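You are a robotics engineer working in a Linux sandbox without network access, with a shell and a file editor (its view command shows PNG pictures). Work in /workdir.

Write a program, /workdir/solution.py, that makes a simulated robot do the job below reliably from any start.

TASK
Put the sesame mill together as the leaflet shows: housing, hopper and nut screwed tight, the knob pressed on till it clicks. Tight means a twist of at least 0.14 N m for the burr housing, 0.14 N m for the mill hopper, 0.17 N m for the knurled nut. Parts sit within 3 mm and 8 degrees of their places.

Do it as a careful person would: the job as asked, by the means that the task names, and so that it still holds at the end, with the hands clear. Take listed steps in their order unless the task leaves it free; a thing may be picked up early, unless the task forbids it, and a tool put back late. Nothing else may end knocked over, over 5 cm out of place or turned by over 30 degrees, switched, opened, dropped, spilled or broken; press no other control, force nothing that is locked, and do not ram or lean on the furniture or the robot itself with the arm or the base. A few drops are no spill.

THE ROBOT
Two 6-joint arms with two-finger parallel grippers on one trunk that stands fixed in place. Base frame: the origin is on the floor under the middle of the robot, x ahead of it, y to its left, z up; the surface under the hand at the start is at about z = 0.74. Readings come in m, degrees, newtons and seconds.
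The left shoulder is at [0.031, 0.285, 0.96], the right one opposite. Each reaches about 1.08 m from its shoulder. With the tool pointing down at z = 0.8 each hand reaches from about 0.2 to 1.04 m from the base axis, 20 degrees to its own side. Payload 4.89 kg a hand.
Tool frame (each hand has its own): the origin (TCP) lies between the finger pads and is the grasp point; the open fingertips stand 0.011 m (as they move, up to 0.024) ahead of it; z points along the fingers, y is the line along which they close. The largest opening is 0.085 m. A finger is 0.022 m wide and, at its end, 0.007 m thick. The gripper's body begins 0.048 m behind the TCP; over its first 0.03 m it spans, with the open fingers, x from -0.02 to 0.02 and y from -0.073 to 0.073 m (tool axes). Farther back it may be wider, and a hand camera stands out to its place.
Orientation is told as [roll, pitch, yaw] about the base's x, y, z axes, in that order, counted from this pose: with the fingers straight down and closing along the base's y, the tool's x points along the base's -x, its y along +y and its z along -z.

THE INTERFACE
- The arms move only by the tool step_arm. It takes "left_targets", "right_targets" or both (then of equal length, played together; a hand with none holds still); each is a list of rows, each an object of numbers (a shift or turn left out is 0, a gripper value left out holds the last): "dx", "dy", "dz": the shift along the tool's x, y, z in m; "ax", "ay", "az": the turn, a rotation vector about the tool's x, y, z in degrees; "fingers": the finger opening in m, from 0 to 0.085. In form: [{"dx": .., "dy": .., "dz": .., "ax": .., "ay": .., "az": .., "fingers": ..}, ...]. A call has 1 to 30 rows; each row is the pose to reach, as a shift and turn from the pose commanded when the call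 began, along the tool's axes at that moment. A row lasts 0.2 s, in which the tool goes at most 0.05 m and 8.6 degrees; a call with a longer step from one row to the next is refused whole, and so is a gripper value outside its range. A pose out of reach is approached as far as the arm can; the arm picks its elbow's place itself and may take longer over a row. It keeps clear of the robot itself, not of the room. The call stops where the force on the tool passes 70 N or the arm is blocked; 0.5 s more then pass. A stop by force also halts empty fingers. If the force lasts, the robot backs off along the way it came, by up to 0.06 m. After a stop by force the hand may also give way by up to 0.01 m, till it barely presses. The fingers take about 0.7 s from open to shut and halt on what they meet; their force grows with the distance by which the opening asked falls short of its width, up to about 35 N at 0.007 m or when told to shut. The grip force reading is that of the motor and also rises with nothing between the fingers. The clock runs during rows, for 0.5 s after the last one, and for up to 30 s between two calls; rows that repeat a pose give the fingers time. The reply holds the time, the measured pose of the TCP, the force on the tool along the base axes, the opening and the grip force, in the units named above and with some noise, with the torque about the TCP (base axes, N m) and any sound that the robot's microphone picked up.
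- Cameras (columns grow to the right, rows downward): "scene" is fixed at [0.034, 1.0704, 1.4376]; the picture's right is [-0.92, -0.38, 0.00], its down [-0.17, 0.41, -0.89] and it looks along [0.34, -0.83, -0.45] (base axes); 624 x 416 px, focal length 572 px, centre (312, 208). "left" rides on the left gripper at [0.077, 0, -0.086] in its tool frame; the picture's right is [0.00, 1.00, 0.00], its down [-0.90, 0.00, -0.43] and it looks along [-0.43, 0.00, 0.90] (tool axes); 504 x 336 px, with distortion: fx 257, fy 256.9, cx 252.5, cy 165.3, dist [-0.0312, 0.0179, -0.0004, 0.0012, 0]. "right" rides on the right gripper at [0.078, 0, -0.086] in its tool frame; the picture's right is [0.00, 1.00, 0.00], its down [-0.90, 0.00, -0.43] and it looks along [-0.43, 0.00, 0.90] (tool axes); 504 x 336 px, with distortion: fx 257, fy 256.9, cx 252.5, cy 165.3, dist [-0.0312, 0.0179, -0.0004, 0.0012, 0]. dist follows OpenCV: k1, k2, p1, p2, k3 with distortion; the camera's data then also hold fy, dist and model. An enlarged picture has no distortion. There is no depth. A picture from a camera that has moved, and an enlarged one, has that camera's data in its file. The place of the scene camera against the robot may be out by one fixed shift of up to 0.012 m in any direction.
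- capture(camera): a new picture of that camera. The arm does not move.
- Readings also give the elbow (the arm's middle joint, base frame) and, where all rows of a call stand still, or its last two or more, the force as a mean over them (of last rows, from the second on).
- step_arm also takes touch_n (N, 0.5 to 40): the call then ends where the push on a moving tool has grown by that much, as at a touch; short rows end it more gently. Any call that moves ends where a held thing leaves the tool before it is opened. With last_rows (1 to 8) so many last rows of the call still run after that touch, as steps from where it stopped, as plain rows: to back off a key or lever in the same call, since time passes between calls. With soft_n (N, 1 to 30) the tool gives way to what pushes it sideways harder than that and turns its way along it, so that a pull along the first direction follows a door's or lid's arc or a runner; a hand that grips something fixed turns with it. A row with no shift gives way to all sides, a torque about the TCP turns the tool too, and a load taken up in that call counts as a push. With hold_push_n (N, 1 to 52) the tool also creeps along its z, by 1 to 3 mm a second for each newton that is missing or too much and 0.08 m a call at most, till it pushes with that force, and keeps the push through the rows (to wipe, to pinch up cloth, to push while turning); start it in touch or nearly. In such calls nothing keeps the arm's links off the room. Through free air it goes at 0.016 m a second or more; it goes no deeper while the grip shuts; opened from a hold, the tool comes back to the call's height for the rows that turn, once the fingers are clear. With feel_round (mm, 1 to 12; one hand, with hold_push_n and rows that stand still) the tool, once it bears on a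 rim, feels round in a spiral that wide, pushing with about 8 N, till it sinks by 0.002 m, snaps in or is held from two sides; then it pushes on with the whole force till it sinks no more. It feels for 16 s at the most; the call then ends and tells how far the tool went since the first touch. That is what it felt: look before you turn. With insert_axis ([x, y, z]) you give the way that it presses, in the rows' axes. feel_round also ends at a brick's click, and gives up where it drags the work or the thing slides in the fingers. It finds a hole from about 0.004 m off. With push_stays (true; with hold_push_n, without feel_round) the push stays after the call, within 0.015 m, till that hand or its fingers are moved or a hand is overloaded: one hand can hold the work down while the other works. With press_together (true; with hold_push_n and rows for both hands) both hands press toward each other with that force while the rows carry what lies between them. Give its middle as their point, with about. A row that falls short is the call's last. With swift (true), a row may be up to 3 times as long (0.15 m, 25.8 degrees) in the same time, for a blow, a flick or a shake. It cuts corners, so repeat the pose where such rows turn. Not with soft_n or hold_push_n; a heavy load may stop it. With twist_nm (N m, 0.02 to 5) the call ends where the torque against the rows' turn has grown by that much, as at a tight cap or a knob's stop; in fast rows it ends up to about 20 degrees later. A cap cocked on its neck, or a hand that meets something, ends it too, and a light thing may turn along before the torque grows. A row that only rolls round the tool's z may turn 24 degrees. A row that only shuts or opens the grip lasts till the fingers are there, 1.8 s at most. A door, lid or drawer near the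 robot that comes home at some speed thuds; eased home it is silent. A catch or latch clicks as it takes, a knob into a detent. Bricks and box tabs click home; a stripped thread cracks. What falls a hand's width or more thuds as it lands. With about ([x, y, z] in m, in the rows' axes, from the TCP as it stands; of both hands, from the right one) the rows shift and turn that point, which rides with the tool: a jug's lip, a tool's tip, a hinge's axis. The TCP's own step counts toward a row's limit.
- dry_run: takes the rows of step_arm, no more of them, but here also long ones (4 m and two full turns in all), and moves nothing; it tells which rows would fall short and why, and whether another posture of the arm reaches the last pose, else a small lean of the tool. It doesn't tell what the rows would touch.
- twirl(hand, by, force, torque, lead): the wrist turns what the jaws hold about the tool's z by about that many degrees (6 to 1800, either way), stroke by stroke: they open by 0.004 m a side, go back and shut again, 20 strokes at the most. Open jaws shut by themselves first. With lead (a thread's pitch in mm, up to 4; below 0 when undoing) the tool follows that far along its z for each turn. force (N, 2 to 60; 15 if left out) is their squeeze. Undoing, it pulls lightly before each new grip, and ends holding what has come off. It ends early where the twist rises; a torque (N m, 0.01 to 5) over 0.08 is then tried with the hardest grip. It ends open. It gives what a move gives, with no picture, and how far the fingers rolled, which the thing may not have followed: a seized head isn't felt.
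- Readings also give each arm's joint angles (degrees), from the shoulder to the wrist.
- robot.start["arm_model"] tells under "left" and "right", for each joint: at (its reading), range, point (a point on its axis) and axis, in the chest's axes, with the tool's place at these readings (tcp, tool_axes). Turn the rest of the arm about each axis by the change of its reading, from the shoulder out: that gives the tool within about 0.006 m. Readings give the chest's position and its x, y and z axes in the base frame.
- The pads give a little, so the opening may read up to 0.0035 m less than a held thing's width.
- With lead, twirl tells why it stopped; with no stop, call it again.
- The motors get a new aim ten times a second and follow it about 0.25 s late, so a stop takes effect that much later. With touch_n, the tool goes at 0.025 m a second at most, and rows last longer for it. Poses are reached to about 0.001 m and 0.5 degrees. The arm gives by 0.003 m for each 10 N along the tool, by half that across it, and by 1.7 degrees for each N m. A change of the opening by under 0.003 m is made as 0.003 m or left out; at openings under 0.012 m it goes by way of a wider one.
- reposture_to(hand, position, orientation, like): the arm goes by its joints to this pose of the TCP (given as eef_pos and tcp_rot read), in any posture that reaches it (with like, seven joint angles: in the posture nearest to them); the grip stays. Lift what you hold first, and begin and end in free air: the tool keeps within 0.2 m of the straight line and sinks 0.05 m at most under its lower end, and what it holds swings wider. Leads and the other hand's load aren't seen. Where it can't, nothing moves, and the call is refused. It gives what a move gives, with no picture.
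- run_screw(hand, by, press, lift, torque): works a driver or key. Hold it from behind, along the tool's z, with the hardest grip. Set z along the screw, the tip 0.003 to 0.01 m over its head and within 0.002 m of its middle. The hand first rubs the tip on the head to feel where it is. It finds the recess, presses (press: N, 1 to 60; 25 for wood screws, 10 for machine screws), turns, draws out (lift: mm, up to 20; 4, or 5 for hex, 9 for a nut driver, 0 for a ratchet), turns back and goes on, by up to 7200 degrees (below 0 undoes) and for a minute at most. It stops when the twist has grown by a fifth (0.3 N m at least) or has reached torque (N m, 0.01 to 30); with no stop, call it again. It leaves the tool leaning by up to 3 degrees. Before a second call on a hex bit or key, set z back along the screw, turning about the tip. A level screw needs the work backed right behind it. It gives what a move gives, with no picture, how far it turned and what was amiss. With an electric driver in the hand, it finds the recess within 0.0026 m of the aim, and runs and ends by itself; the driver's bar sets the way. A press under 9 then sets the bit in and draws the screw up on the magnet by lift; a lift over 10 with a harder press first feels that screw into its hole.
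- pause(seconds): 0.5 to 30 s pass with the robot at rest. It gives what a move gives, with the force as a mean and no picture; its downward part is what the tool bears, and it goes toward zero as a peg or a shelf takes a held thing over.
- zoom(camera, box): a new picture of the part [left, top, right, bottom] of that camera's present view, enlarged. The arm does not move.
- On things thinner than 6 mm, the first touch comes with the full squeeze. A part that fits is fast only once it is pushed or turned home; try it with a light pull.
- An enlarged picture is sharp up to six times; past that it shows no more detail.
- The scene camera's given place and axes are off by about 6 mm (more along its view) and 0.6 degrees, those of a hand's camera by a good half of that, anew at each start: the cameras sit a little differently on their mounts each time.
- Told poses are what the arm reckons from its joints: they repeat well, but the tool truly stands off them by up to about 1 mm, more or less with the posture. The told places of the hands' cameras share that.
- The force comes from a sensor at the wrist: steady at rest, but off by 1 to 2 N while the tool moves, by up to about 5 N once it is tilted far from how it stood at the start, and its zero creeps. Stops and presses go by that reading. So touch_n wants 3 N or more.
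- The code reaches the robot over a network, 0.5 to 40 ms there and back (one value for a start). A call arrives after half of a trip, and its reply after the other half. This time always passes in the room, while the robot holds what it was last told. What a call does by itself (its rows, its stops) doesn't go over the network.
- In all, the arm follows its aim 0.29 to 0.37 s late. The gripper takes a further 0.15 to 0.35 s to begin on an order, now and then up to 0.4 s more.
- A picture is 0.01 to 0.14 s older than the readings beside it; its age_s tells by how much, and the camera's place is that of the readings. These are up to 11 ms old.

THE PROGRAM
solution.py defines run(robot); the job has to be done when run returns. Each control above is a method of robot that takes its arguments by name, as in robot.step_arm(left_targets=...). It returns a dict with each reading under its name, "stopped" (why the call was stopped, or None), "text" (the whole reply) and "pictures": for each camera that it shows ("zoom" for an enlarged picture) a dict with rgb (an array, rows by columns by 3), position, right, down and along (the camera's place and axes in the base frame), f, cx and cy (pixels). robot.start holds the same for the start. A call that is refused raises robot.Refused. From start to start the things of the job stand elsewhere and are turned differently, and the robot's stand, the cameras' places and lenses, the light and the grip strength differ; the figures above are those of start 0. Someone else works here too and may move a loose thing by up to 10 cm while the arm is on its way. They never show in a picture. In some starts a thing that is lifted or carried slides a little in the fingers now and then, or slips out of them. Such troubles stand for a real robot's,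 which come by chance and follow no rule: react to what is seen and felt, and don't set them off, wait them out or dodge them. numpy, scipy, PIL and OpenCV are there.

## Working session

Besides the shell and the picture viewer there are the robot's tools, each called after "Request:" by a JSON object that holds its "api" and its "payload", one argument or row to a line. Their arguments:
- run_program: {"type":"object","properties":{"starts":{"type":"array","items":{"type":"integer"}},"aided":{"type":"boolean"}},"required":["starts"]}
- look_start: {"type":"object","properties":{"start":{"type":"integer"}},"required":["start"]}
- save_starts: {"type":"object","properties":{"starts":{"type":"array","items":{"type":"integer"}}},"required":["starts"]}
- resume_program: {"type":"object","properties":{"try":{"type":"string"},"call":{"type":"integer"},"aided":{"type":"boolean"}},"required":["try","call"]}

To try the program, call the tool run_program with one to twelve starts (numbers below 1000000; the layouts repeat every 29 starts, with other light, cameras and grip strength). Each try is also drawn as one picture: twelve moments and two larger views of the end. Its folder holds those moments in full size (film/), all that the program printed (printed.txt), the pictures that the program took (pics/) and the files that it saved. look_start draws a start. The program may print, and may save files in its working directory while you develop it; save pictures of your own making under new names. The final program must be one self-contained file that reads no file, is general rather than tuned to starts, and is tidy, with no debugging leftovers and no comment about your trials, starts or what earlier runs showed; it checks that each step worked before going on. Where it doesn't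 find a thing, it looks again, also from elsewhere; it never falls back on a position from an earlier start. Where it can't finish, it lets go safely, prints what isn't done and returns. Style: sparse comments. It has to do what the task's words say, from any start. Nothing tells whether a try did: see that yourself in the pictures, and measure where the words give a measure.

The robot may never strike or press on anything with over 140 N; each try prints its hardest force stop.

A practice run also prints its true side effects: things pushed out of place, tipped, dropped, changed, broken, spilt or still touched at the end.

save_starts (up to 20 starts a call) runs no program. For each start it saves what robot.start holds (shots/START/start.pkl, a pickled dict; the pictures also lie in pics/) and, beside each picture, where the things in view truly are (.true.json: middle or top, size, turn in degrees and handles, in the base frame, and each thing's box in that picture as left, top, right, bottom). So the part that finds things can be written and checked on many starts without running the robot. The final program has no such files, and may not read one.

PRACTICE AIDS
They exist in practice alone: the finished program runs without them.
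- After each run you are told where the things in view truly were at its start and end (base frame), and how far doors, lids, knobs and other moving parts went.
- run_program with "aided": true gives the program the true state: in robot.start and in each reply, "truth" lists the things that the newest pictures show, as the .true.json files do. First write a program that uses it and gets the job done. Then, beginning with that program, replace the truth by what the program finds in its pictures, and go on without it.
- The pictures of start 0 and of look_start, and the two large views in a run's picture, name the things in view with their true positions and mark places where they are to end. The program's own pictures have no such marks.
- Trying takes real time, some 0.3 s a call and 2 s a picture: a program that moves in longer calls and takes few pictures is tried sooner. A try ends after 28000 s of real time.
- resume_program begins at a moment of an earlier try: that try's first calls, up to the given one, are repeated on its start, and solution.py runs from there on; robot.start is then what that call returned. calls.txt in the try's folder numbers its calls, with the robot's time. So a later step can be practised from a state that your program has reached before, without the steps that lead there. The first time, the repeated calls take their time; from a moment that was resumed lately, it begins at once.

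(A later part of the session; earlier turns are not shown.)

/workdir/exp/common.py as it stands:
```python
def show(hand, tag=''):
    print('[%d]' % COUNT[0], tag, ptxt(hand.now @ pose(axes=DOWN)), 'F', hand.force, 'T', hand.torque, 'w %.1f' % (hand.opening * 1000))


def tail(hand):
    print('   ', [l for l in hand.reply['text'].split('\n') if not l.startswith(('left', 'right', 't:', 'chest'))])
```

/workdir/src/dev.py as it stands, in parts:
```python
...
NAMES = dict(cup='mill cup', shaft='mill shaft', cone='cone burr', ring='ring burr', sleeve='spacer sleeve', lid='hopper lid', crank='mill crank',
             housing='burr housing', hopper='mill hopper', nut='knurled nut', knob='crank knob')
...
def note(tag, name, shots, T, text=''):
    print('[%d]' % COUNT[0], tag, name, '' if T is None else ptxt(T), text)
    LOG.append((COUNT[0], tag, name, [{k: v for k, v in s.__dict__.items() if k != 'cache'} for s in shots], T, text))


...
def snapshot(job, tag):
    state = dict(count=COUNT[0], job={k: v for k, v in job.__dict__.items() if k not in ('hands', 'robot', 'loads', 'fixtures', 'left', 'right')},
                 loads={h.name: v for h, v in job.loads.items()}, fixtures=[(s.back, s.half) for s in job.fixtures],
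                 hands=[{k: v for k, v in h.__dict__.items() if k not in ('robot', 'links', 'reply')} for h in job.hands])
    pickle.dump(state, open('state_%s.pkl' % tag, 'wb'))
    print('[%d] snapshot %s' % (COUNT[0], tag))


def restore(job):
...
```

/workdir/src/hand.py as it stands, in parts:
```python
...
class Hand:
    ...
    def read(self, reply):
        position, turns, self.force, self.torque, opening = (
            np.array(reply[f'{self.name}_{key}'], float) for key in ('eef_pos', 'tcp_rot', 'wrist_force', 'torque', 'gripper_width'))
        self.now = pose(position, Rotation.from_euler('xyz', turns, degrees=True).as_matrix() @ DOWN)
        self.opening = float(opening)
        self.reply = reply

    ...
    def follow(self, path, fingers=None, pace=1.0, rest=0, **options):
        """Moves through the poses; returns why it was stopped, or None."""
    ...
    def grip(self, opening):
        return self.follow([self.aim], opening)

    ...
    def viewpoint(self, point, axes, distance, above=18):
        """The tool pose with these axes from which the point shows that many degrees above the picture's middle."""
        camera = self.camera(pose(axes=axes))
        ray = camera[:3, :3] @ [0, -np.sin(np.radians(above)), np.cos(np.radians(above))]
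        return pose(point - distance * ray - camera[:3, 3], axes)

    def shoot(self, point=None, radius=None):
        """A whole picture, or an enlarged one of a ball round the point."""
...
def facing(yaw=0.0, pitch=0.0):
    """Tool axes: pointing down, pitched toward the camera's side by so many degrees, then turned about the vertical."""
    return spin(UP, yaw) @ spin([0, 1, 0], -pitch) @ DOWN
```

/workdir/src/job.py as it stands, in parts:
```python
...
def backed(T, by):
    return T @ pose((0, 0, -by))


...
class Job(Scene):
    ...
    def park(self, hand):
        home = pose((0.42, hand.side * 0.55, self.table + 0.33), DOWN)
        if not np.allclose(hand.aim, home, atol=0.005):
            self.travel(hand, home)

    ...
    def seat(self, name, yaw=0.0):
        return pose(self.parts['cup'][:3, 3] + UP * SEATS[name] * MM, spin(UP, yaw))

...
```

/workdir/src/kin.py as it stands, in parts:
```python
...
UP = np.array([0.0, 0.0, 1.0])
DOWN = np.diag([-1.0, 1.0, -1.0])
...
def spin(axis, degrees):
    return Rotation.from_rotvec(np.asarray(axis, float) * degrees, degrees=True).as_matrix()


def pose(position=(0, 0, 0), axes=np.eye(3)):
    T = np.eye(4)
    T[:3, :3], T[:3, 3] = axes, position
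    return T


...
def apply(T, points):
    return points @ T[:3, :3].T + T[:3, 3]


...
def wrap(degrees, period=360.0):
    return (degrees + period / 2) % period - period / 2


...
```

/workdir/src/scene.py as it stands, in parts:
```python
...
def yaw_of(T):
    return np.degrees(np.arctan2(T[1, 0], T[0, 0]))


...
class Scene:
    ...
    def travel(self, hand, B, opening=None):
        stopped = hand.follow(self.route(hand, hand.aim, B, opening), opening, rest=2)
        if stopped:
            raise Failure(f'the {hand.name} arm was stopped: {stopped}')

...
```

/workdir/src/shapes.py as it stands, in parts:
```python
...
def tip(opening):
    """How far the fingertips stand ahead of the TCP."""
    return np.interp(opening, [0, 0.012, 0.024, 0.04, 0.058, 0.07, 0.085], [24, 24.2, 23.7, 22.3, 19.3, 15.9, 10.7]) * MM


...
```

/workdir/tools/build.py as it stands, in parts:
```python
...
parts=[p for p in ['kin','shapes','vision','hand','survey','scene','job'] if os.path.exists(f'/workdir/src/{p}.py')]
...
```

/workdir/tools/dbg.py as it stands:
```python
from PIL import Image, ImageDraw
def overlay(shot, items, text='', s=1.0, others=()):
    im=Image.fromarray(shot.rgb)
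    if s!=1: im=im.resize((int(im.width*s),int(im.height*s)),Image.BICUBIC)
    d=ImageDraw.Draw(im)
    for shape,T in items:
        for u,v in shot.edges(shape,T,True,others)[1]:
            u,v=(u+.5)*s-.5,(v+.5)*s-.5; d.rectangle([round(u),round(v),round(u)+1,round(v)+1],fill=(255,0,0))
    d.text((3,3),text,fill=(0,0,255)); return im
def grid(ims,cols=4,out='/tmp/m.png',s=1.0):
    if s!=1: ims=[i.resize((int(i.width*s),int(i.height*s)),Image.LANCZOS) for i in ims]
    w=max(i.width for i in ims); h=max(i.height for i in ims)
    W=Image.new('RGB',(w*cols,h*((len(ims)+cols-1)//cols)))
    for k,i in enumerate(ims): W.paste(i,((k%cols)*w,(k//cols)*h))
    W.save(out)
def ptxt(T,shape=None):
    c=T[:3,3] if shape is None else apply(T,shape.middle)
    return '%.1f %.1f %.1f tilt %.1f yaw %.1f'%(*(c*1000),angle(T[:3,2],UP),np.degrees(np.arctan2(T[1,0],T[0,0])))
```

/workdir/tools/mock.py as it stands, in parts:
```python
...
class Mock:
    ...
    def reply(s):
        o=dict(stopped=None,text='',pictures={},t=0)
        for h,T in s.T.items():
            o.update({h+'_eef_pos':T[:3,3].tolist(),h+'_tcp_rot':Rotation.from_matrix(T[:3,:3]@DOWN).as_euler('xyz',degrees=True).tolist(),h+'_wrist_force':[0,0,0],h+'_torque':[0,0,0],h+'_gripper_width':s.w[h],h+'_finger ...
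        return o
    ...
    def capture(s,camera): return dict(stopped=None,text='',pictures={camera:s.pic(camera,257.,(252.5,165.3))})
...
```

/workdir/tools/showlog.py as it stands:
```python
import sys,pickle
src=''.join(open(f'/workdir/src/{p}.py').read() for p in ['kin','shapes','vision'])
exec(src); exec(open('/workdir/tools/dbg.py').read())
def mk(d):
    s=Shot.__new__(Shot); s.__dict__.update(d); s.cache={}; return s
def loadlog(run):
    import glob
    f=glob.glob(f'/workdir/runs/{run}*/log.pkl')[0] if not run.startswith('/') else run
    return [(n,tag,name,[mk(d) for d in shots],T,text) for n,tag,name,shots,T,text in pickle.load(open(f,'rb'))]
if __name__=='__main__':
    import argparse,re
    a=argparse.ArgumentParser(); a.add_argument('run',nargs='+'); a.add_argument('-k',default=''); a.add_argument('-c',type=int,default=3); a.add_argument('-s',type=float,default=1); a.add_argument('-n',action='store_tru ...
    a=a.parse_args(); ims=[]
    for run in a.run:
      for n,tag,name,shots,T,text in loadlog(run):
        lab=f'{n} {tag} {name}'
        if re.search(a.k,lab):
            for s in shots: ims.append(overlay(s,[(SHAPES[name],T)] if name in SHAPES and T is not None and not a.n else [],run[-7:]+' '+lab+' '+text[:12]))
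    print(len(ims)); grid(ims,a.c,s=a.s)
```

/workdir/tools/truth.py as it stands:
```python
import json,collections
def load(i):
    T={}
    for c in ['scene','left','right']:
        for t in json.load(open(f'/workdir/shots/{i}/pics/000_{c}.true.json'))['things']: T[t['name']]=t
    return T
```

Request:
{"api": "resume_program", "payload": {
  "try": "013_start18",
  "call": 259,
  "aided": true
}}

```text
start 18: the program ran to its end; ended at 728 s after 112 calls; force stops 0; side effects: none; picture: runs/014_start18/film.png
truly, at the start (base frame, m): mill cup middle [0.623, -0.077, 0.763], turned 54.0 degrees; mill shaft middle [0.64, 0.159, 0.803], turned -94.0 degrees; cone burr middle [0.607, 0.293, 0.762], turned -23.0 degrees; ring burr middle [0.748, 0.255, 0.752], turned 77.0 degrees; spacer sleeve middle [0.501, 0.447, 0.762], turned -14.0 degrees; hopper lid middle [0.498, -0.432, 0.757], turned 4.0 degrees; mill crank middle [0.664, -0.311, 0.768], turned -94.0 degrees; burr housing middle [0.462, 0.237, 0.764], turned 163.0 degrees; mill hopper middle [0.68, -0.442, 0.774], turned 82.0 degrees; knurled nut middle [0.571, -0.325, 0.757], turned -170.0 degrees; crank knob middle [0.676, -0.206, 0.752], turned -54.0 degrees; crank board middle [0.571, -0.343, 0.749], turned -94.0 degrees; burr board middle [0.556, 0.246, 0.752], turned -94.0 degrees; mill leaflet middle [0.855, -0.01, 0.873], turned -91.0 degrees
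truly, at the end (base frame, m): mill cup middle [0.624, -0.079, 0.763], turned 59.0 degrees; mill shaft middle [0.624, -0.078, 0.833], turned -92.0 degrees; cone burr middle [0.624, -0.079, 0.806], turned -34.0 degrees; ring burr middle [0.624, -0.079, 0.804], turned -9.0 degrees; spacer sleeve middle [0.624, -0.078, 0.841], turned 3.0 degrees; hopper lid middle [0.624, -0.078, 0.852], turned 1.0 degrees; mill crank middle [0.624, -0.045, 0.871], turned 89.0 degrees; burr housing middle [0.624, -0.079, 0.793], turned -9.0 degrees; mill hopper middle [0.624, -0.079, 0.825], turned -93.0 degrees; knurled nut middle [0.624, -0.076, 0.885], turned -128.0 degrees; crank knob middle [0.625, -0.01, 0.878], turned 50.0 degrees; crank board middle [0.571, -0.343, 0.749], turned -94.0 degrees
or
[313] twirl (623.2 -74.6 905.1 t0.9>122 y38.0) [-0.2  0.2  0.5] [-0.01 -0.06 -0.02] 0.0359 ['fingers rolled: 98.0', 'strokes: 3', 'stopped: the twist at the wrist rose to the torque asked for']
[313] snapshot nut_tight
[318] check nut (624.5 -76.8 876.8 t0.0>-163 y38.3) match 0.24 up 0.1
[319] snapshot nut
[323] locate knob (690.6 -207.0 750.3 t83.5>179 y-173.2) match 0.85 free (690.6 -207.0 750.3 t83.5>179 y-173.2)
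stand up 15.895374719189862 (664.6 -206.4 776.6 t29.5>179 y-1.2) (687.3 -186.6 769.0 t54.0>60 y60.0)
[332] gripped knob 0.0237 merit 19.8 (664.8 -207.2 776.9 t29.6>179 y-1.2)
[335] held knob (676.5 -206.2 756.3 t1.0>-176 y-120.4) match 0.77 (9.3 0.7 -35.8 t53.9>180 y-179.9) -> (9.8 -0.3 -34.0 t54.4>179 y179.6)
[336] STOP stopped in row 1 (right hand): the force on the tool changed by as much as was asked; the commanded pose now lies on the row's line, as far along as the tool got
[342] locate knob (675.7 -207.6 740.9 t0.0>12 y0.0) match 0.87 free (675.3 -207.6 741.1 t1.2>3 y0.0)
[351] gripped knob 0.0241 merit 20.2 (675.7 -208.2 777.3 t0.1>-180 y0.2)
[354] pin crank (623.5 -77.7 864.1 t0.0>109 y90.6) 
[355] held knob (682.5 -9.7 911.8 t0.7>150 y-0.0) match 0.76 (-0.0 0.6 -36.4 t0.1>0 y-0.2) -> (0.2 -0.1 -36.0 t0.9>150 y-0.2)
[360] lowered knob left 0.1 [-0.7  0.4  3.2]
[360] snapshot knob_on
[361] press 8 left -0.3 [-0.5  0.7  7.5] (624.6 -9.2 903.3 t0.7>-63 y0.2) ['chest position: [-0.0001, 0.0001, 0.9599]', 'chest axes: [[1.0, 0.0, 0.0001], [0.0, 1.0, 0.0], [-0.0001, 0.0, 1.0]]']
[362] press 14 left -1.1 [-0.6  2.1 13.2] (624.7 -8.8 902.5 t0.8>-83 y0.2) ['chest position: [-0.0002, 0.0001, 0.9599]', 'chest axes: [[1.0, 0.0, 0.0003], [0.0, 1.0, 0.0], [-0.0003, 0.0, 1.0]]']
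[363] press 20 left -4.0 [ 0.3  0.9 15.8] (624.9 -7.9 899.6 t0.7>-90 y0.2) ['chest position: [-0.0003, 0.0001, 0.9599]', 'chest axes: [[1.0, 0.0, 0.0003], [0.0, 1.0, 0.0], [-0.0003, 0.0, 1.0]]']
[364] press 26 left -10.5 [-0.5  1.9 20.3] (625.0 -7.7 893.1 t0.7>-90 y0.2) ['chest axes: [[1.0, 0.0, 0.0004], [0.0, 1.0, -0.0001], [-0.0004, 0.0001, 1.0]]', 'heard: snap']
[365] press 32 left -19.6 [ 0.1  1.6 27.5] (624.6 -8.1 884.0 t0.1>-180 y0.2) ['chest position: [-0.0004, 0.0001, 0.9599]', 'chest axes: [[1.0, 0.0, 0.0005], [0.0, 1.0, 0.0], [-0.0005, 0.0, 1.0]]']
[367] held knob (623.9 -8.7 851.0 t0.6>-143 y0.0) match 0.12 (0.2 -0.1 -36.0 t0.9>150 y-0.2) -> (0.1 0.3 -35.9 t0.8>154 y-0.2)
[370] check knob (624.0 -9.3 863.5 t0.6>-140 y-0.0) match 0.46 up 12.5
[370] snapshot knob
```

```bash
cd /workdir; head -18 runs/014_start18/printed.txt | cut -c1-190;  python tools/showlog.py 014 -k '^(27[0-9]|28[0-9]|30[0-9]|31[0-9]|35[45]|36[0-9]|370) ' -c 4 -s 0.75
```

```text
[263] locate crank (665.9 -279.7 759.5 t0.0>128 y-93.8) match 0.69 free (666.0 -279.8 759.5 t0.7>120 y-0.0)
[272] gripped crank 0.0189 merit 19.2 (665.8 -279.9 786.8 t0.1>-49 y-93.7)
[276] mill lid (625.1 -78.0 843.9 t0.0>-83 y-0.4) match 0.81
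[277] shaft tip (624.8 -77.2 779.3 t0.0>18 y30.9) match 0.48
[278] held crank (627.4 -19.7 905.1 t0.6>-110 y86.4) match 0.62 (-0.2 0.1 -27.3 t0.1>-135 y-0.1) -> (0.3 0.1 -27.9 t0.4>161 y-0.9)
[283] lowered crank left -0.6 [-0.3  0.6  2.7]
[286] check crank (625.2 -77.6 868.8 t0.0>95 y90.5) match 0.27 up 4.7
[286] snapshot crank
[290] locate nut (570.6 -325.0 749.4 t0.0>171 y-0.0) match 0.72 free (571.0 -325.3 749.3 t2.0>137 y-0.0)
[299] gripped nut 0.0237 merit 20.2 (570.7 -325.3 775.9 t0.1>135 y-0.3)
[302] mill lid (624.9 -77.6 843.8 t0.0>-107 y-0.4) match 0.68
[303] shaft tip (625.4 -74.7 779.3 t0.0>-139 y20.5) match 0.45
[304] held nut (624.3 -19.1 902.8 t1.2>-113 y90.6) match 0.67 (-0.1 0.3 -26.5 t0.1>-45 y0.3) -> (1.1 0.0 -26.9 t1.6>159 y0.3)
[307] STOP stopped in row 2 (right hand): the force on the tool changed by as much as was asked; the commanded pose now lies on the row's line, as far along as the tool got
[307] lowered nut left 4.7 [0.3 0.6 1.1]
[307] snapshot nut_on
holder 0.0126 [0.4 0.5 3.1]
[310] snapshot nut_held
12
```

View /tmp/m.png

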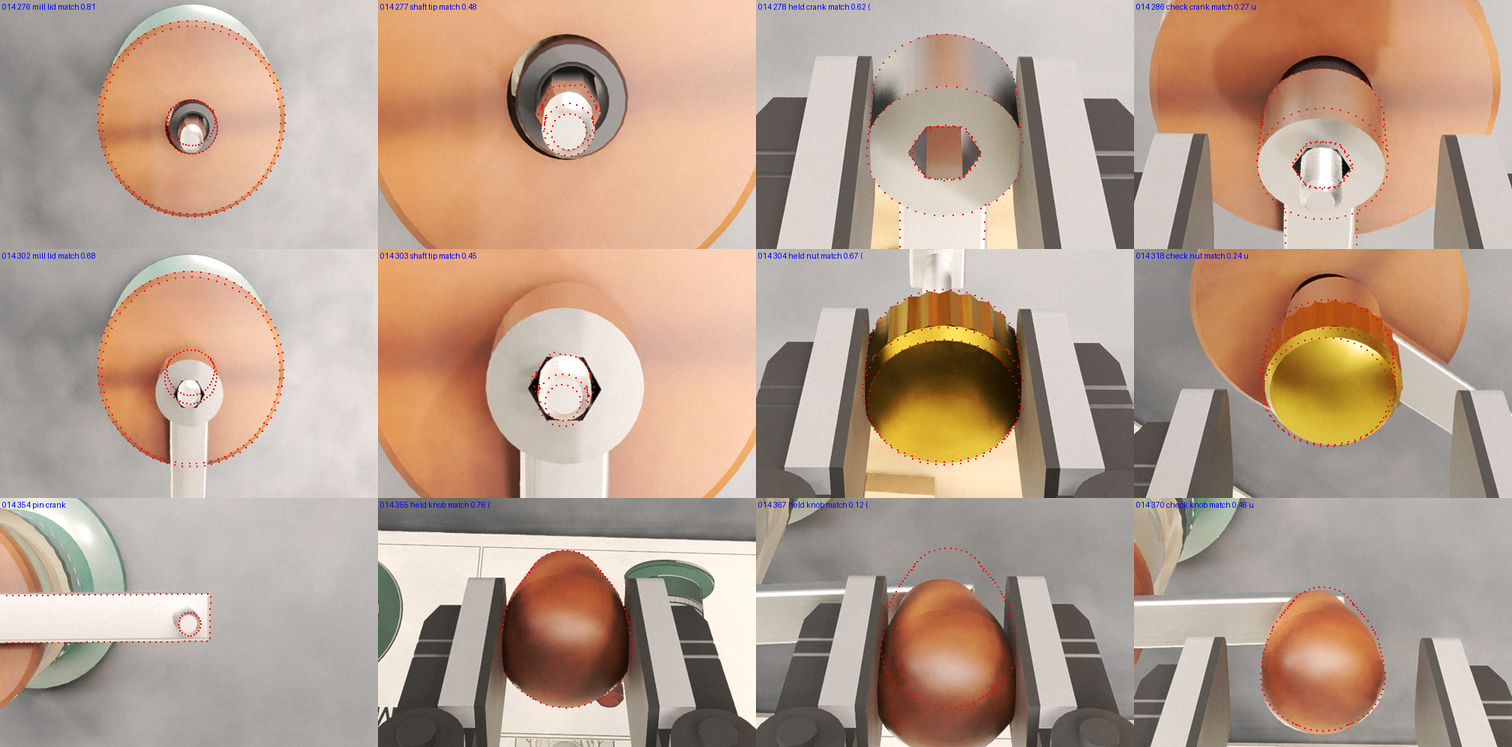

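```bash
cd /workdir; grep twirl runs/014_start18/printed.txt | cut -c1-250; grep -n -i -e twirl runs/014_start18/calls.txt; head -2 runs/014_start18/calls.txt; cat exp/common.py - > exp/e4.py <<'E'


def side(job, hand, tag, yaw=0):
    p = job.seat('crank')[:3, 3] + [0, 0.02, 0.005]
    back = hand.aim
    job.travel(hand, hand.viewpoint(p, facing(yaw, 45), 0.2, -15))
    note('side', tag, [hand.shoot(p, 0.04), hand.shoot(p - [0, 0.02, 0], 0.02)], None)


def main(robot):
    job = Job(robot)
    restore(job)
    L, R = job.hands
    side(job, R, 'nut')
    job.park(R)
    direction = yaw_of(job.parts['crank'])
    hold = backed(pose(apply(job.parts['crank'], np.array([0.057, 0, 0.0])), facing(direction - 180, 52)), 0.014)
    job.travel(L, backed(hold, 0.05), 0.04)
    L.follow([hold], touch_n=4)
    L.grip(0)
    show(L, 'holder')
    job.parts['nut'] = pose([0.6242, -0.076, job.seat('nut')[2, 3]])
    G = job.parts['nut'] @ pose((0, 0, 0.0035 + tip(0.024)), facing(90))
    job.travel(R, backed(G, 0.03), 0.04)
    R.follow([G], touch_n=4)
    R.grip(0)
    for step, n in ((-1.5, 10), (1.5, 10), (2, 14)):
        for k in range(n):
            R.follow([R.aim @ pose(axes=spin(UP, step))], rest=1)
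            print(step, '%.1f' % yaw_of(R.now @ pose(axes=DOWN)), R.torque[2], L.force[:2], R.opening, [l for l in R.reply['text'].split('\n') if 'heard' in l])
    R.grip(0.04)
    L.grip(0.04)
E
python tools/build.py --exp exp/e4.py --state runs/014_start18/state_nut.pkl; python tools/mock.py 18 | tail -3
```

```text
[311] twirl (624.4 -76.2 906.9 t0.7>124 y-90.0) [-0.2  1.  -0.1] [-0.15 -0.05  0.  ] 0.0359 ['fingers rolled: 900.0', 'strokes: 6']
[312] twirl (622.9 -75.7 904.8 t0.9>111 y-89.3) [0.1 0.2 1.1] [0.01 0.02 0.01] 0.0366 ['fingers rolled: 900.0', 'strokes: 6']
[313] twirl (623.2 -74.6 905.1 t0.9>122 y38.0) [-0.2  0.2  0.5] [-0.01 -0.06 -0.02] 0.0359 ['fingers rolled: 98.0', 'strokes: 3', 'stopped: the twist at the wrist rose to the torque asked for']
311:311 553.2 s twirl
312:312 617.0 s twirl
313:313 641.6 s twirl
1 2.9 s step_arm
2 5.6 s step_arm
2 64.0 0.0 [0. 0.] 0.0 []
2 62.0 0.0 [0. 0.] 0.0 []
calls 44 rows 170 pics 2
```

Request:
{"api": "resume_program", "payload": {
  "try": "014_start18",
  "call": 319,
  "aided": true
}}

```text
start 18: the program ran to its end; ended at 718 s after 46 calls; force stops 0; side effects: none; picture: runs/015_start18/film.png
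truly, at the start (base frame, m): mill cup middle [0.623, -0.077, 0.763], turned 54.0 degrees; mill shaft middle [0.64, 0.159, 0.803], turned -94.0 degrees; cone burr middle [0.607, 0.293, 0.762], turned -23.0 degrees; ring burr middle [0.748, 0.255, 0.752], turned 77.0 degrees; spacer sleeve middle [0.501, 0.447, 0.762], turned -14.0 degrees; hopper lid middle [0.498, -0.432, 0.757], turned 4.0 degrees; mill crank middle [0.664, -0.311, 0.768], turned -94.0 degrees; burr housing middle [0.462, 0.237, 0.764], turned 163.0 degrees; mill hopper middle [0.68, -0.442, 0.774], turned 82.0 degrees; knurled nut middle [0.571, -0.325, 0.757], turned -170.0 degrees; crank knob middle [0.676, -0.206, 0.752], turned -54.0 degrees; crank board middle [0.571, -0.343, 0.749], turned -94.0 degrees; burr board middle [0.556, 0.246, 0.752], turned -94.0 degrees; mill leaflet middle [0.855, -0.01, 0.873], turned -91.0 degrees
truly, at the end (base frame, m): mill cup middle [0.624, -0.079, 0.763], turned 59.0 degrees; mill shaft middle [0.624, -0.078, 0.833], turned -97.0 degrees; ring burr middle [0.624, -0.079, 0.804], turned -9.0 degrees; spacer sleeve middle [0.624, -0.078, 0.841], turned 1.0 degrees; hopper lid middle [0.624, -0.078, 0.852], turned 2.0 degrees; mill crank middle [0.624, -0.045, 0.871], turned 90.0 degrees; burr housing middle [0.624, -0.079, 0.793], turned -9.0 degrees; mill hopper middle [0.624, -0.079, 0.825], turned -93.0 degrees; knurled nut middle [0.624, -0.077, 0.885], turned -155.0 degrees; crank knob middle [0.676, -0.206, 0.752], turned -54.0 degrees; mill leaflet middle [0.855, -0.01, 0.873], turned -91.0 degrees; burr board middle [0.556, 0.246, 0.752], turned -94.0 degrees; crank board middle [0.571, -0.343, 0.749], turned -94.0 degrees
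[322] side nut  
[326] holder (624.7 -10.2 873.2 t51.9>90 y-89.7) F [-2.4  0.2  3. ] T [ 0.16 -0.14  0.22] w 11.8
-1.5 91.5 0.0 [-2.4  0.2] 0.0241 []
-1.5 93.0 0.0 [-2.4  0.2] 0.0241 []
-1.5 94.6 0.0 [-2.4  0.2] 0.0241 []
-1.5 96.2 -0.01 [-2.4  0.2] 0.0241 []
-1.5 97.7 -0.03 [-2.4  0.2] 0.0241 []
-1.5 99.0 -0.01 [-2.4  0.2] 0.0241 []
-1.5 100.5 0.01 [-2.4  0.2] 0.0241 []
-1.5 102.0 0.0 [-2.4  0.2] 0.0241 []
-1.5 103.5 0.01 [-2.4  0.2] 0.0241 []
-1.5 105.0 -0.01 [-2.4  0.2] 0.0241 []
1.5 103.5 0.01 [-2.4  0.2] 0.0241 []
1.5 102.0 -0.01 [-2.4  0.2] 0.0241 []
1.5 100.5 0.01 [-2.4  0.2] 0.0241 []
1.5 99.1 0.03 [-2.4  0.2] 0.0241 []
1.5 97.6 0.0 [-2.4  0.2] 0.0241 []
1.5 96.1 -0.01 [-2.4  0.2] 0.0241 []
1.5 94.5 0.0 [-2.4  0.2] 0.0241 []
1.5 92.9 0.02 [-2.4  0.2] 0.0241 []
1.5 91.6 0.0 [-2.4  0.2] 0.0241 []
1.5 90.1 0.0 [-2.4  0.2] 0.0241 []
2 88.0 -0.02 [-2.4  0.2] 0.0241 []
2 86.0 0.01 [-2.4  0.2] 0.0241 []
2 84.0 0.02 [-2.4  0.2] 0.0241 []
2 82.0 0.01 [-2.4  0.2] 0.0241 []
2 80.3 0.01 [-2.4  0.2] 0.0241 []
2 78.3 0.02 [-2.4  0.2] 0.0241 []
2 76.2 0.0 [-2.4  0.2] 0.0241 []
2 74.3 0.02 [-2.4  0.2] 0.0241 []
2 72.3 -0.01 [-2.4  0.2] 0.0241 []
2 70.0 0.01 [-2.4  0.2] 0.0241 []
2 68.1 0.01 [-2.4  0.2] 0.0241 []
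2 66.0 0.01 [-2.4  0.2] 0.0241 []
2 64.0 0.0 [-2.4  0.2] 0.0241 []
2 62.2 0.01 [-2.4  0.2] 0.0241 []
```

```bash
cd /workdir; python tools/showlog.py 015 -c 2 -s 1.5
```

```text
2
```

View /tmp/m.png

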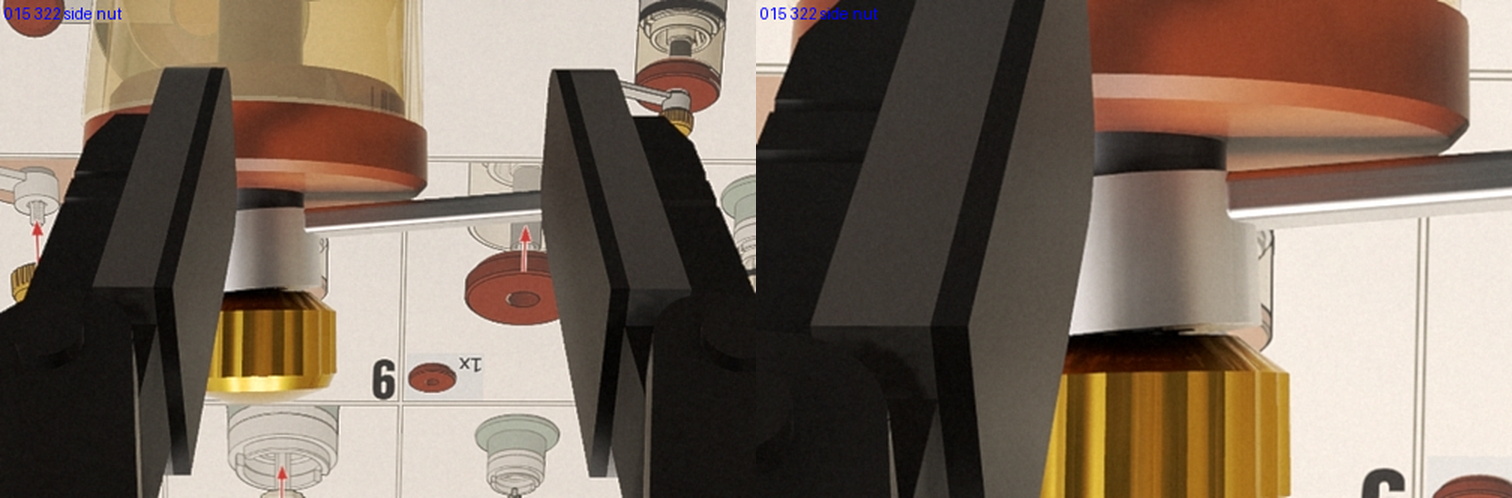

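```bash
cd /workdir
cat exp/common.py - > exp/e4.py <<'E'


def side(job, hand, tag, yaw=0):
    p = job.seat('crank')[:3, 3] + [0, 0.02, 0.005]
    job.travel(hand, hand.viewpoint(p, facing(yaw, 55), 0.2, 0), 0.085)
    note('side', tag, [hand.shoot(p, 0.04), hand.shoot(p - [0, 0.02, 0], 0.02)], None)


def heard(R):
    return [l for l in R.reply['text'].split('\n') if 'heard' in l]


def main(robot):
    job = Job(robot)
    restore(job)
    L, R = job.hands
    direction = yaw_of(job.parts['crank'])
    hold = backed(pose(apply(job.parts['crank'], np.array([0.057, 0, 0.0])), facing(direction - 180, 52)), 0.014)
    job.travel(L, backed(hold, 0.05), 0.04)
    L.follow([hold], touch_n=4)
    L.grip(0.016)
    show(L, 'holder')
    job.parts['nut'] = pose([0.6242, -0.077, job.seat('nut')[2, 3]])
    G = job.parts['nut'] @ pose((0, 0, 0.004 + tip(0.024)), facing(160))
    job.travel(R, backed(G, 0.03), 0.04)
    R.follow([G], touch_n=4)
    total = 0
    for stroke in range(4):
        R.grip(0)
        for k in range(10):
            y0 = yaw_of(R.now @ pose(axes=DOWN))
            stopped = R.follow([R.aim @ pose(axes=spin(UP, 16))], pace=0.15, twist_nm=0.08)
            total += wrap(y0 - yaw_of(R.now @ pose(axes=DOWN)))
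            print('%.0f' % total, R.torque[2], R.force, end=' | ')
            if stopped:
                break
        print()
        if stopped:
            break
        R.grip(0.034)
        R.follow([pose(G[:3, 3], facing(80)), G], rest=1)
    for step, n, limit in ((1, 14, 0.3), (-1.5, 30, 9), (1.5, 45, 0.3)):
        print('step', step)
        for k in range(n):
            R.follow([R.aim @ pose(axes=spin(UP, step))], rest=1)
            print('%.1f' % yaw_of(R.now @ pose(axes=DOWN)), R.torque[2], *heard(R), end=' | ')
            if R.torque[2] > limit:
                break
        print()
    R.grip(0.04)
    R.aim = R.now
    R.follow([backed(R.aim, 0.04)])
    L.grip(0.04)
    L.follow([backed(hold, 0.05)])
    job.park(L)
    side(job, R, 'tight')
    snapshot(job, 'tight')
E
python tools/build.py --exp exp/e4.py --state runs/014_start18/state_nut.pkl; python tools/mock.py 18 | tail -3
```

```text
AssertionError: ({'dx': -0.14328298970768227, 'dy': -0.20918455336586494, 'dz': 0.10326633537744379, 'ax': -0.7765160741011364, 'ay': 0.4977480369820784, 'az': -37.99998262258473, 'fingers': 0.04}, array([ -0.77651607,   0.49774804, -37.99998262]))

calls 5 rows 66 pics 0
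```

Request:
{"api": "resume_program", "payload": {
  "try": "014_start18",
  "call": 319,
  "aided": true
}}

```text
start 18: the program ran to its end; ended at 852 s after 144 calls; force stops 0; side effects: none; picture: runs/016_start18/film.png
truly, at the start (base frame, m): mill cup middle [0.623, -0.077, 0.763], turned 54.0 degrees; mill shaft middle [0.64, 0.159, 0.803], turned -94.0 degrees; cone burr middle [0.607, 0.293, 0.762], turned -23.0 degrees; ring burr middle [0.748, 0.255, 0.752], turned 77.0 degrees; spacer sleeve middle [0.501, 0.447, 0.762], turned -14.0 degrees; hopper lid middle [0.498, -0.432, 0.757], turned 4.0 degrees; mill crank middle [0.664, -0.311, 0.768], turned -94.0 degrees; burr housing middle [0.462, 0.237, 0.764], turned 163.0 degrees; mill hopper middle [0.68, -0.442, 0.774], turned 82.0 degrees; knurled nut middle [0.571, -0.325, 0.757], turned -170.0 degrees; crank knob middle [0.676, -0.206, 0.752], turned -54.0 degrees; crank board middle [0.571, -0.343, 0.749], turned -94.0 degrees; burr board middle [0.556, 0.246, 0.752], turned -94.0 degrees; mill leaflet middle [0.855, -0.01, 0.873], turned -91.0 degrees
truly, at the end (base frame, m): mill cup middle [0.623, -0.077, 0.763], turned 57.0 degrees; cone burr middle [0.623, -0.076, 0.806], turned -57.0 degrees; ring burr middle [0.624, -0.076, 0.804], turned -11.0 degrees; spacer sleeve middle [0.623, -0.076, 0.841], turned -23.0 degrees; hopper lid middle [0.623, -0.077, 0.852], turned 4.0 degrees; mill crank middle [0.625, -0.044, 0.872], turned 87.0 degrees; burr housing middle [0.623, -0.077, 0.793], turned -11.0 degrees; mill hopper middle [0.623, -0.077, 0.825], turned -95.0 degrees; knurled nut middle [0.623, -0.075, 0.884], turned 77.0 degrees; crank knob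 middle [0.676, -0.206, 0.752], turned -54.0 degrees; mill leaflet middle [0.855, -0.01, 0.873], turned -91.0 degrees; crank board middle [0.571, -0.343, 0.749], turned -94.0 degrees; burr board middle [0.556, 0.246, 0.752], turned -94.0 degrees
[322] holder (624.4 -9.8 872.5 t51.9>91 y-89.0) F [-1.7  0.6  2.9] T [ 0.26 -0.1   0.19] w 15.9
16 0.02 [-0.8 -0.2  1.3] | 32 0.02 [-0.4  0.8  0.6] | 48 0.04 [ 0.  -0.7  0.8] | 64 0.01 [ 0.4 -0.6  0.4] | 80 0.02 [ 0.4 -0.1  0.3] | 96 0.02 [-0.1  0.  -0.5] | 112 0.02 [-0.3 -0.3  0. ] | 128 0.01 [-1.  -2.4  1.2] | 144 0.03 [-0.7 -1.9  0.5] | 160 0.03 [-1.2 -1.1  0.4] | 
176 0.01 [-0.6 -0.1  0.3] | 192 0.01 [-0.7 -2.3  0.4] | 208 0.0 [-1.1 -1.3 -0.4] | 224 0.0 [-1.3 -1.7  0.7] | 240 0.0 [-1.  -1.9  0.4] | 256 0.02 [-2.  -1.4 -0.2] | 272 0.01 [-1.3 -1.1  0.2] | 288 0.03 [-1.8 -0.4  0.6] | 304 0.03 [-1.8 -0.4  0.6] | 320 0.02 [-2.6  1.5 -0.3] | 
336 0.03 [-2.   0.3  0.3] | 352 0.03 [-0.7 -1.2  0.2] | 368 0.05 [-3.  -1.   0.4] | 384 0.05 [-2.4 -0.6  0.3] | 400 0.05 [-2.3 -0.5  0.7] | 416 0.05 [-2.3  0.9  0.8] | 432 0.06 [-1.9  1.7  0.9] | 448 0.07 [-2.1  0.7  0.6] | 463 0.1 [-2.3  1.6  0.6] | 480 0.09 [-3.2  1.6  1. ] | 
[366] STOP stopped in row 3 (right hand): the torque grew by the amount asked; the commanded pose is now the measured one
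482 0.0 [0.9 0.2 0.1] | 
step 1
156.6 0.01 | 155.6 0.0 | 154.6 0.0 | 153.7 0.03 | 152.8 0.07 | 152.0 0.08 | 150.8 0.09 | 150.0 0.09 | 148.9 0.08 | 148.0 0.07 | 146.9 0.07 | 146.0 0.07 | 145.0 0.11 | 143.7 0.08 | 
step -1.5
145.1 -0.03 | 146.7 -0.04 | 148.1 -0.06 | 149.5 -0.06 | 150.9 -0.07 | 152.3 -0.07 | 153.9 -0.1 | 155.4 -0.08 | 157.0 -0.1 | 158.4 -0.09 | 159.9 -0.07 | 161.5 -0.09 | 162.9 -0.06 | 164.3 -0.09 | 165.9 -0.07 | 167.4 -0.08 | 168.7 -0.1 | 170.3 -0.1 | 171.9 -0.06 | 173.4 -0.08 | 175.0 -0.09 | 176.4 -0.09 | 177.8 -0.06 | 179.5 -0.07 | -179.1 -0.09 | -177.6 -0.08 | -176.2 -0.08 | -174.6 -0.08 | -173.2 -0.08 | -171.5 -0.09 | 
step 1.5
-172.7 0.02 | -174.2 0.01 | -175.6 0.04 | -177.0 0.09 | -178.8 0.07 | 179.8 0.07 | 178.4 0.08 | 176.9 0.07 | 175.5 0.08 | 173.7 0.08 | 172.4 0.07 | 170.8 0.08 | 169.4 0.09 | 168.0 0.08 | 166.2 0.09 | 164.8 0.08 | 163.4 0.06 | 162.1 0.07 | 160.3 0.09 | 159.0 0.09 | 157.6 0.1 | 155.9 0.08 | 154.5 0.07 | 152.8 0.08 | 151.4 0.08 | 150.0 0.06 | 148.4 0.08 | 147.0 0.07 | 145.3 0.09 | 143.9 0.08 | 142.6 0.08 | 140.9 0.09 | 139.5 0.09 | 137.9 0.09 | 136.5 0.06 | 134.9 0.11 | 133.5 0.08 | 131.8 0.08 | 130.4 0.1 | 129.0 0.1 | 127.4 0.07 | 126.0 0.09 | 124.3 0.07 | 122.9 0.12 | 121.4 0.1 | 
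[463] side tight  
[463] snapshot tight
```

```bash
cd /workdir; python tools/showlog.py 016 -c 2 -s 1.5; python - <<'E'
s=open('/workdir/exp/e4.py').read()
a=s.index("    for stroke in range(4):"); b=s.index("    R.grip(0.04)\n    R.aim")
s=s[:a]+"""    last = 0
    for stroke in range(8):
        R.grip(0)
        y0 = yaw_of(R.now @ pose(axes=DOWN))
        for k in range(14):
            stopped = R.follow([R.aim @ pose(axes=spin(UP, 12))], pace=0.15, twist_nm=0.3)
            print('%.0f' % (total + (y0 - yaw_of(R.now @ pose(axes=DOWN))) % 360), R.torque[2], *heard(R), end=' | ')
            if stopped or R.torque[2] > 0.3:
                break
        total += (y0 - yaw_of(R.now @ pose(axes=DOWN))) % 360
        print(R.force, L.force)
        if stopped or R.torque[2] > 0.3:
            break
        R.grip(0.034)
        R.follow([pose(G[:3, 3], facing(80)), G], rest=1)
    for step, n, limit in ((2, 20, 0.6), (-2, 20, 9)):
        print('step', step)
        for k in range(n):
            R.follow([R.aim @ pose(axes=spin(UP, step))], rest=1)
            print('%.1f' % yaw_of(R.now @ pose(axes=DOWN)), R.torque[2], *heard(R), end=' | ')
            if R.torque[2] > limit:
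                break
        print()
"""+s[b:]
s=s.replace("    job.parts['nut'] = pose([0.6242, -0.077,","    job.parts['nut'] = pose([0.6232, -0.0755,").replace("    L, R = job.hands\n","    L, R = job.hands\n    job.park(R)\n    job.parts['crank'] = pose([0.6232, -0.076, 0.864], spin(UP, 87))\n")
open('/workdir/exp/e5.py','w').write(s)
E
python tools/build.py --exp exp/e5.py --state runs/016_start18/state_tight.pkl
```

```text
2
```

View /tmp/m.png

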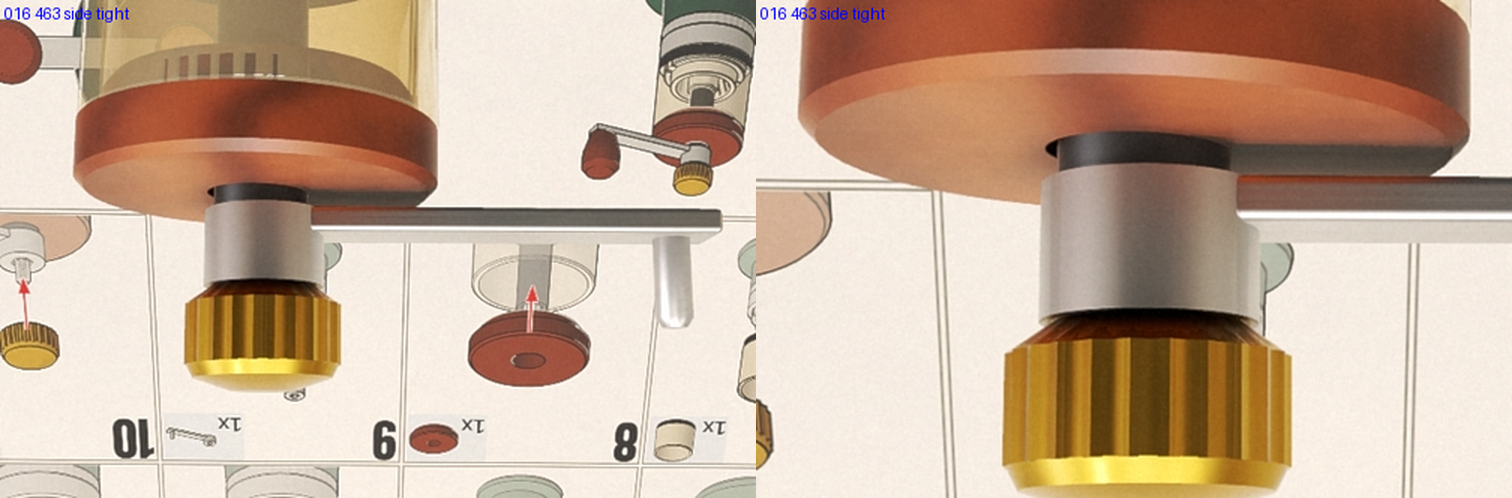

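Request:
{"api": "resume_program", "payload": {
  "try": "016_start18",
  "call": 463,
  "aided": true
}}

```text
start 18: the program ran to its end; ended at 947 s after 62 calls; force stops 0; side effects: none; picture: runs/017_start18/film.png
truly, at the start (base frame, m): mill cup middle [0.623, -0.077, 0.763], turned 54.0 degrees; mill shaft middle [0.64, 0.159, 0.803], turned -94.0 degrees; cone burr middle [0.607, 0.293, 0.762], turned -23.0 degrees; ring burr middle [0.748, 0.255, 0.752], turned 77.0 degrees; spacer sleeve middle [0.501, 0.447, 0.762], turned -14.0 degrees; hopper lid middle [0.498, -0.432, 0.757], turned 4.0 degrees; mill crank middle [0.664, -0.311, 0.768], turned -94.0 degrees; burr housing middle [0.462, 0.237, 0.764], turned 163.0 degrees; mill hopper middle [0.68, -0.442, 0.774], turned 82.0 degrees; knurled nut middle [0.571, -0.325, 0.757], turned -170.0 degrees; crank knob middle [0.676, -0.206, 0.752], turned -54.0 degrees; crank board middle [0.571, -0.343, 0.749], turned -94.0 degrees; burr board middle [0.556, 0.246, 0.752], turned -94.0 degrees; mill leaflet middle [0.855, -0.01, 0.873], turned -91.0 degrees
truly, at the end (base frame, m): mill cup middle [0.625, -0.076, 0.763], turned 59.0 degrees; cone burr middle [0.625, -0.076, 0.806], turned -55.0 degrees; ring burr middle [0.625, -0.076, 0.804], turned -9.0 degrees; spacer sleeve middle [0.625, -0.076, 0.841], turned -21.0 degrees; hopper lid middle [0.625, -0.076, 0.852], turned 7.0 degrees; mill crank middle [0.625, -0.043, 0.872], turned 90.0 degrees; burr housing middle [0.625, -0.076, 0.793], turned -9.0 degrees; mill hopper middle [0.625, -0.076, 0.825], turned -93.0 degrees; knurled nut middle [0.625, -0.074, 0.884], turned 7.0 degrees; crank knob middle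 [0.676, -0.206, 0.752], turned -54.0 degrees; mill leaflet middle [0.855, -0.01, 0.873], turned -91.0 degrees; crank board middle [0.571, -0.343, 0.749], turned -94.0 degrees; burr board middle [0.556, 0.246, 0.752], turned -94.0 degrees
[467] holder (626.9 -7.5 871.4 t51.8>87 y-92.9) F [-1.9  0.6  2.5] T [ 0.19 -0.13  0.2 ] w 15.9
12 0.13 | 24 0.13 | 36 0.15 | 48 0.13 | 60 0.15 | 71 0.37 | [-4.5 -0.2  0.5] [-1.9  0.6  2.5]
step 2
86.2 0.15 | 84.3 0.12 | 82.3 0.16 | 80.5 0.16 | 78.2 0.16 | 76.3 0.09 | 74.6 0.38 | 72.6 0.34 | 70.4 0.26 | 68.4 0.26 | 66.2 0.24 | 64.3 0.21 | 62.2 0.12 | 60.4 0.16 | 58.5 0.22 | 56.4 0.25 | 54.3 0.26 | 52.5 0.31 | 50.6 0.27 | 48.5 0.3 | 
step -2
50.1 0.1 | 51.7 0.0 | 53.8 -0.02 | 55.7 -0.09 | 57.4 -0.23 | 59.5 -0.24 | 61.6 -0.26 | 63.5 -0.3 | 65.5 -0.33 | 67.4 -0.34 | 69.3 -0.39 | 71.2 -0.36 | 73.2 -0.36 | 75.1 -0.3 | 77.5 -0.28 | 79.5 -0.25 | 81.7 -0.18 | 83.5 -0.18 | 85.7 -0.21 | 87.3 -0.25 | 
[525] side tight  
[525] snapshot tight
```

```bash
cd /workdir; python - <<'E'
s=open('/workdir/exp/e5.py').read()
a=s.index("    last = 0"); b=s.index("    R.grip(0.04)\n    R.aim")
s=s[:a]+"""    def truth():
        t = {t['name']: t for t in robot.capture(camera='left')['truth']}
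        return ' '.join('%s%.0f' % (k[0], t[NAMES[k]]['yaw']) for k in ('nut', 'shaft', 'crank') if NAMES[k] in t)
    R.grip(0)
    R.follow([R.aim @ pose(axes=spin(UP, 48))], pace=0.2, rest=1)
    for step, n in ((3, 36), (-4, 12)):
        print('step', step)
        for k in range(n):
            R.follow([R.aim @ pose(axes=spin(UP, step))], rest=1)
            print('%.0f' % yaw_of(R.now @ pose(axes=DOWN)), R.torque[2], R.opening, truth(), *heard(R), end=' | ')
        print()
"""
open('/workdir/exp/e6.py','w').write(s)
E
python tools/build.py --exp exp/e6.py --state runs/016_start18/state_tight.pkl
```

```text
(no output)
```

Request:
{"api": "resume_program", "payload": {
  "try": "016_start18",
  "call": 463,
  "aided": true
}}

```text
start 18: the program ran to its end; ended at 936 s after 105 calls; force stops 0; side effects: sm crank is still touched; sm nut is still touched; picture: runs/018_start18/film.png
truly, at the start (base frame, m): mill cup middle [0.623, -0.077, 0.763], turned 54.0 degrees; mill shaft middle [0.64, 0.159, 0.803], turned -94.0 degrees; cone burr middle [0.607, 0.293, 0.762], turned -23.0 degrees; ring burr middle [0.748, 0.255, 0.752], turned 77.0 degrees; spacer sleeve middle [0.501, 0.447, 0.762], turned -14.0 degrees; hopper lid middle [0.498, -0.432, 0.757], turned 4.0 degrees; mill crank middle [0.664, -0.311, 0.768], turned -94.0 degrees; burr housing middle [0.462, 0.237, 0.764], turned 163.0 degrees; mill hopper middle [0.68, -0.442, 0.774], turned 82.0 degrees; knurled nut middle [0.571, -0.325, 0.757], turned -170.0 degrees; crank knob middle [0.676, -0.206, 0.752], turned -54.0 degrees; crank board middle [0.571, -0.343, 0.749], turned -94.0 degrees; burr board middle [0.556, 0.246, 0.752], turned -94.0 degrees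; mill leaflet middle [0.855, -0.01, 0.873], turned -91.0 degrees
truly, at the end (base frame, m): mill cup middle [0.622, -0.077, 0.763], turned 56.0 degrees; cone burr middle [0.623, -0.077, 0.807], turned -55.0 degrees; ring burr middle [0.623, -0.077, 0.804], turned -12.0 degrees; spacer sleeve middle [0.623, -0.078, 0.842], turned -21.0 degrees; hopper lid middle [0.622, -0.077, 0.852], turned 4.0 degrees; mill crank middle [0.623, -0.045, 0.873], turned 89.0 degrees; burr housing middle [0.622, -0.077, 0.793], turned -12.0 degrees; mill hopper middle [0.622, -0.077, 0.825], turned -96.0 degrees; knurled nut middle [0.623, -0.077, 0.884], turned 38.0 degrees; crank knob middle [0.676, -0.206, 0.752], turned -54.0 degrees; mill leaflet middle [0.855, -0.01, 0.873], turned -91.0 degrees; burr board middle [0.556, 0.246, 0.752], turned -94.0 degrees; crank board middle [0.571, -0.343, 0.749], turned -94.0 degrees
[467] holder (627.2 -7.8 871.6 t51.7>87 y-93.1) F [-2.   1.   2.5] T [ 0.16 -0.14  0.21] w 15.9
step 3
109 0.12 0.0237 n27 c84 | 106 0.13 0.0237 n24 c84 | 103 0.13 0.0237 n21 c84 | 100 0.14 0.0237 n18 c84 | 97 0.25 0.0237 n16 c84 | 94 0.31 0.0237 n15 c83 | 92 0.34 0.0237 n14 c83 | 89 0.37 0.0237 n14 c83 | 85 0.13 0.0237 n11 c85 | 82 0.13 0.0237 n8 c84 | 79 0.15 0.0237 n5 c85 | 76 0.1 0.0237 n2 c85 | 73 0.33 0.0237 n0 c83 | 70 0.3 0.0241 n-1 c84 | 67 0.27 0.0241 n0 c84 | 64 0.2 0.0241 n0 c84 | 61 0.17 0.0237 n0 c85 | 58 0.21 0.0237 n0 c84 | 55 0.26 0.0237 n0 c84 | 52 0.3 0.0237 n0 c84 | 50 0.31 0.0241 n0 c84 | 46 0.28 0.0241 n0 c84 | 43 0.25 0.0241 n0 c84 | 40 0.2 0.0241 n0 c84 | 37 0.23 0.0237 n0 c84 | 34 0.26 0.0237 n-1 c84 | 32 0.31 0.0237 n-1 c83 | 29 0.35 0.0237 n-2 c83 | 25 0.32 0.0241 n-2 c83 | 22 0.26 0.0241 n-2 c83 | 19 0.21 0.0241 n-2 c83 | 16 0.21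 0.0241 n-2 c83 | 14 0.13 0.0237 n-2 c83 | 10 0.19 0.0237 n-2 c82 | 8 0.23 0.0237 n-2 c82 | 5 0.28 0.0237 n-3 c81 | 
step -4
8 -0.02 0.0237 n1 c85 | 12 -0.14 0.0237 n4 c87 | 15 -0.22 0.0237 n6 c88 | 19 -0.29 0.0237 n7 c89 | 24 -0.12 0.0237 n12 c88 | 28 -0.06 0.0237 n16 c88 | 32 -0.12 0.0237 n20 c88 | 36 -0.12 0.0237 n23 c88 | 40 -0.11 0.0237 n27 c88 | 44 -0.13 0.0237 n32 c88 | 48 -0.1 0.0237 n36 c88 | 51 -0.29 0.0237 n38 c89 |
```

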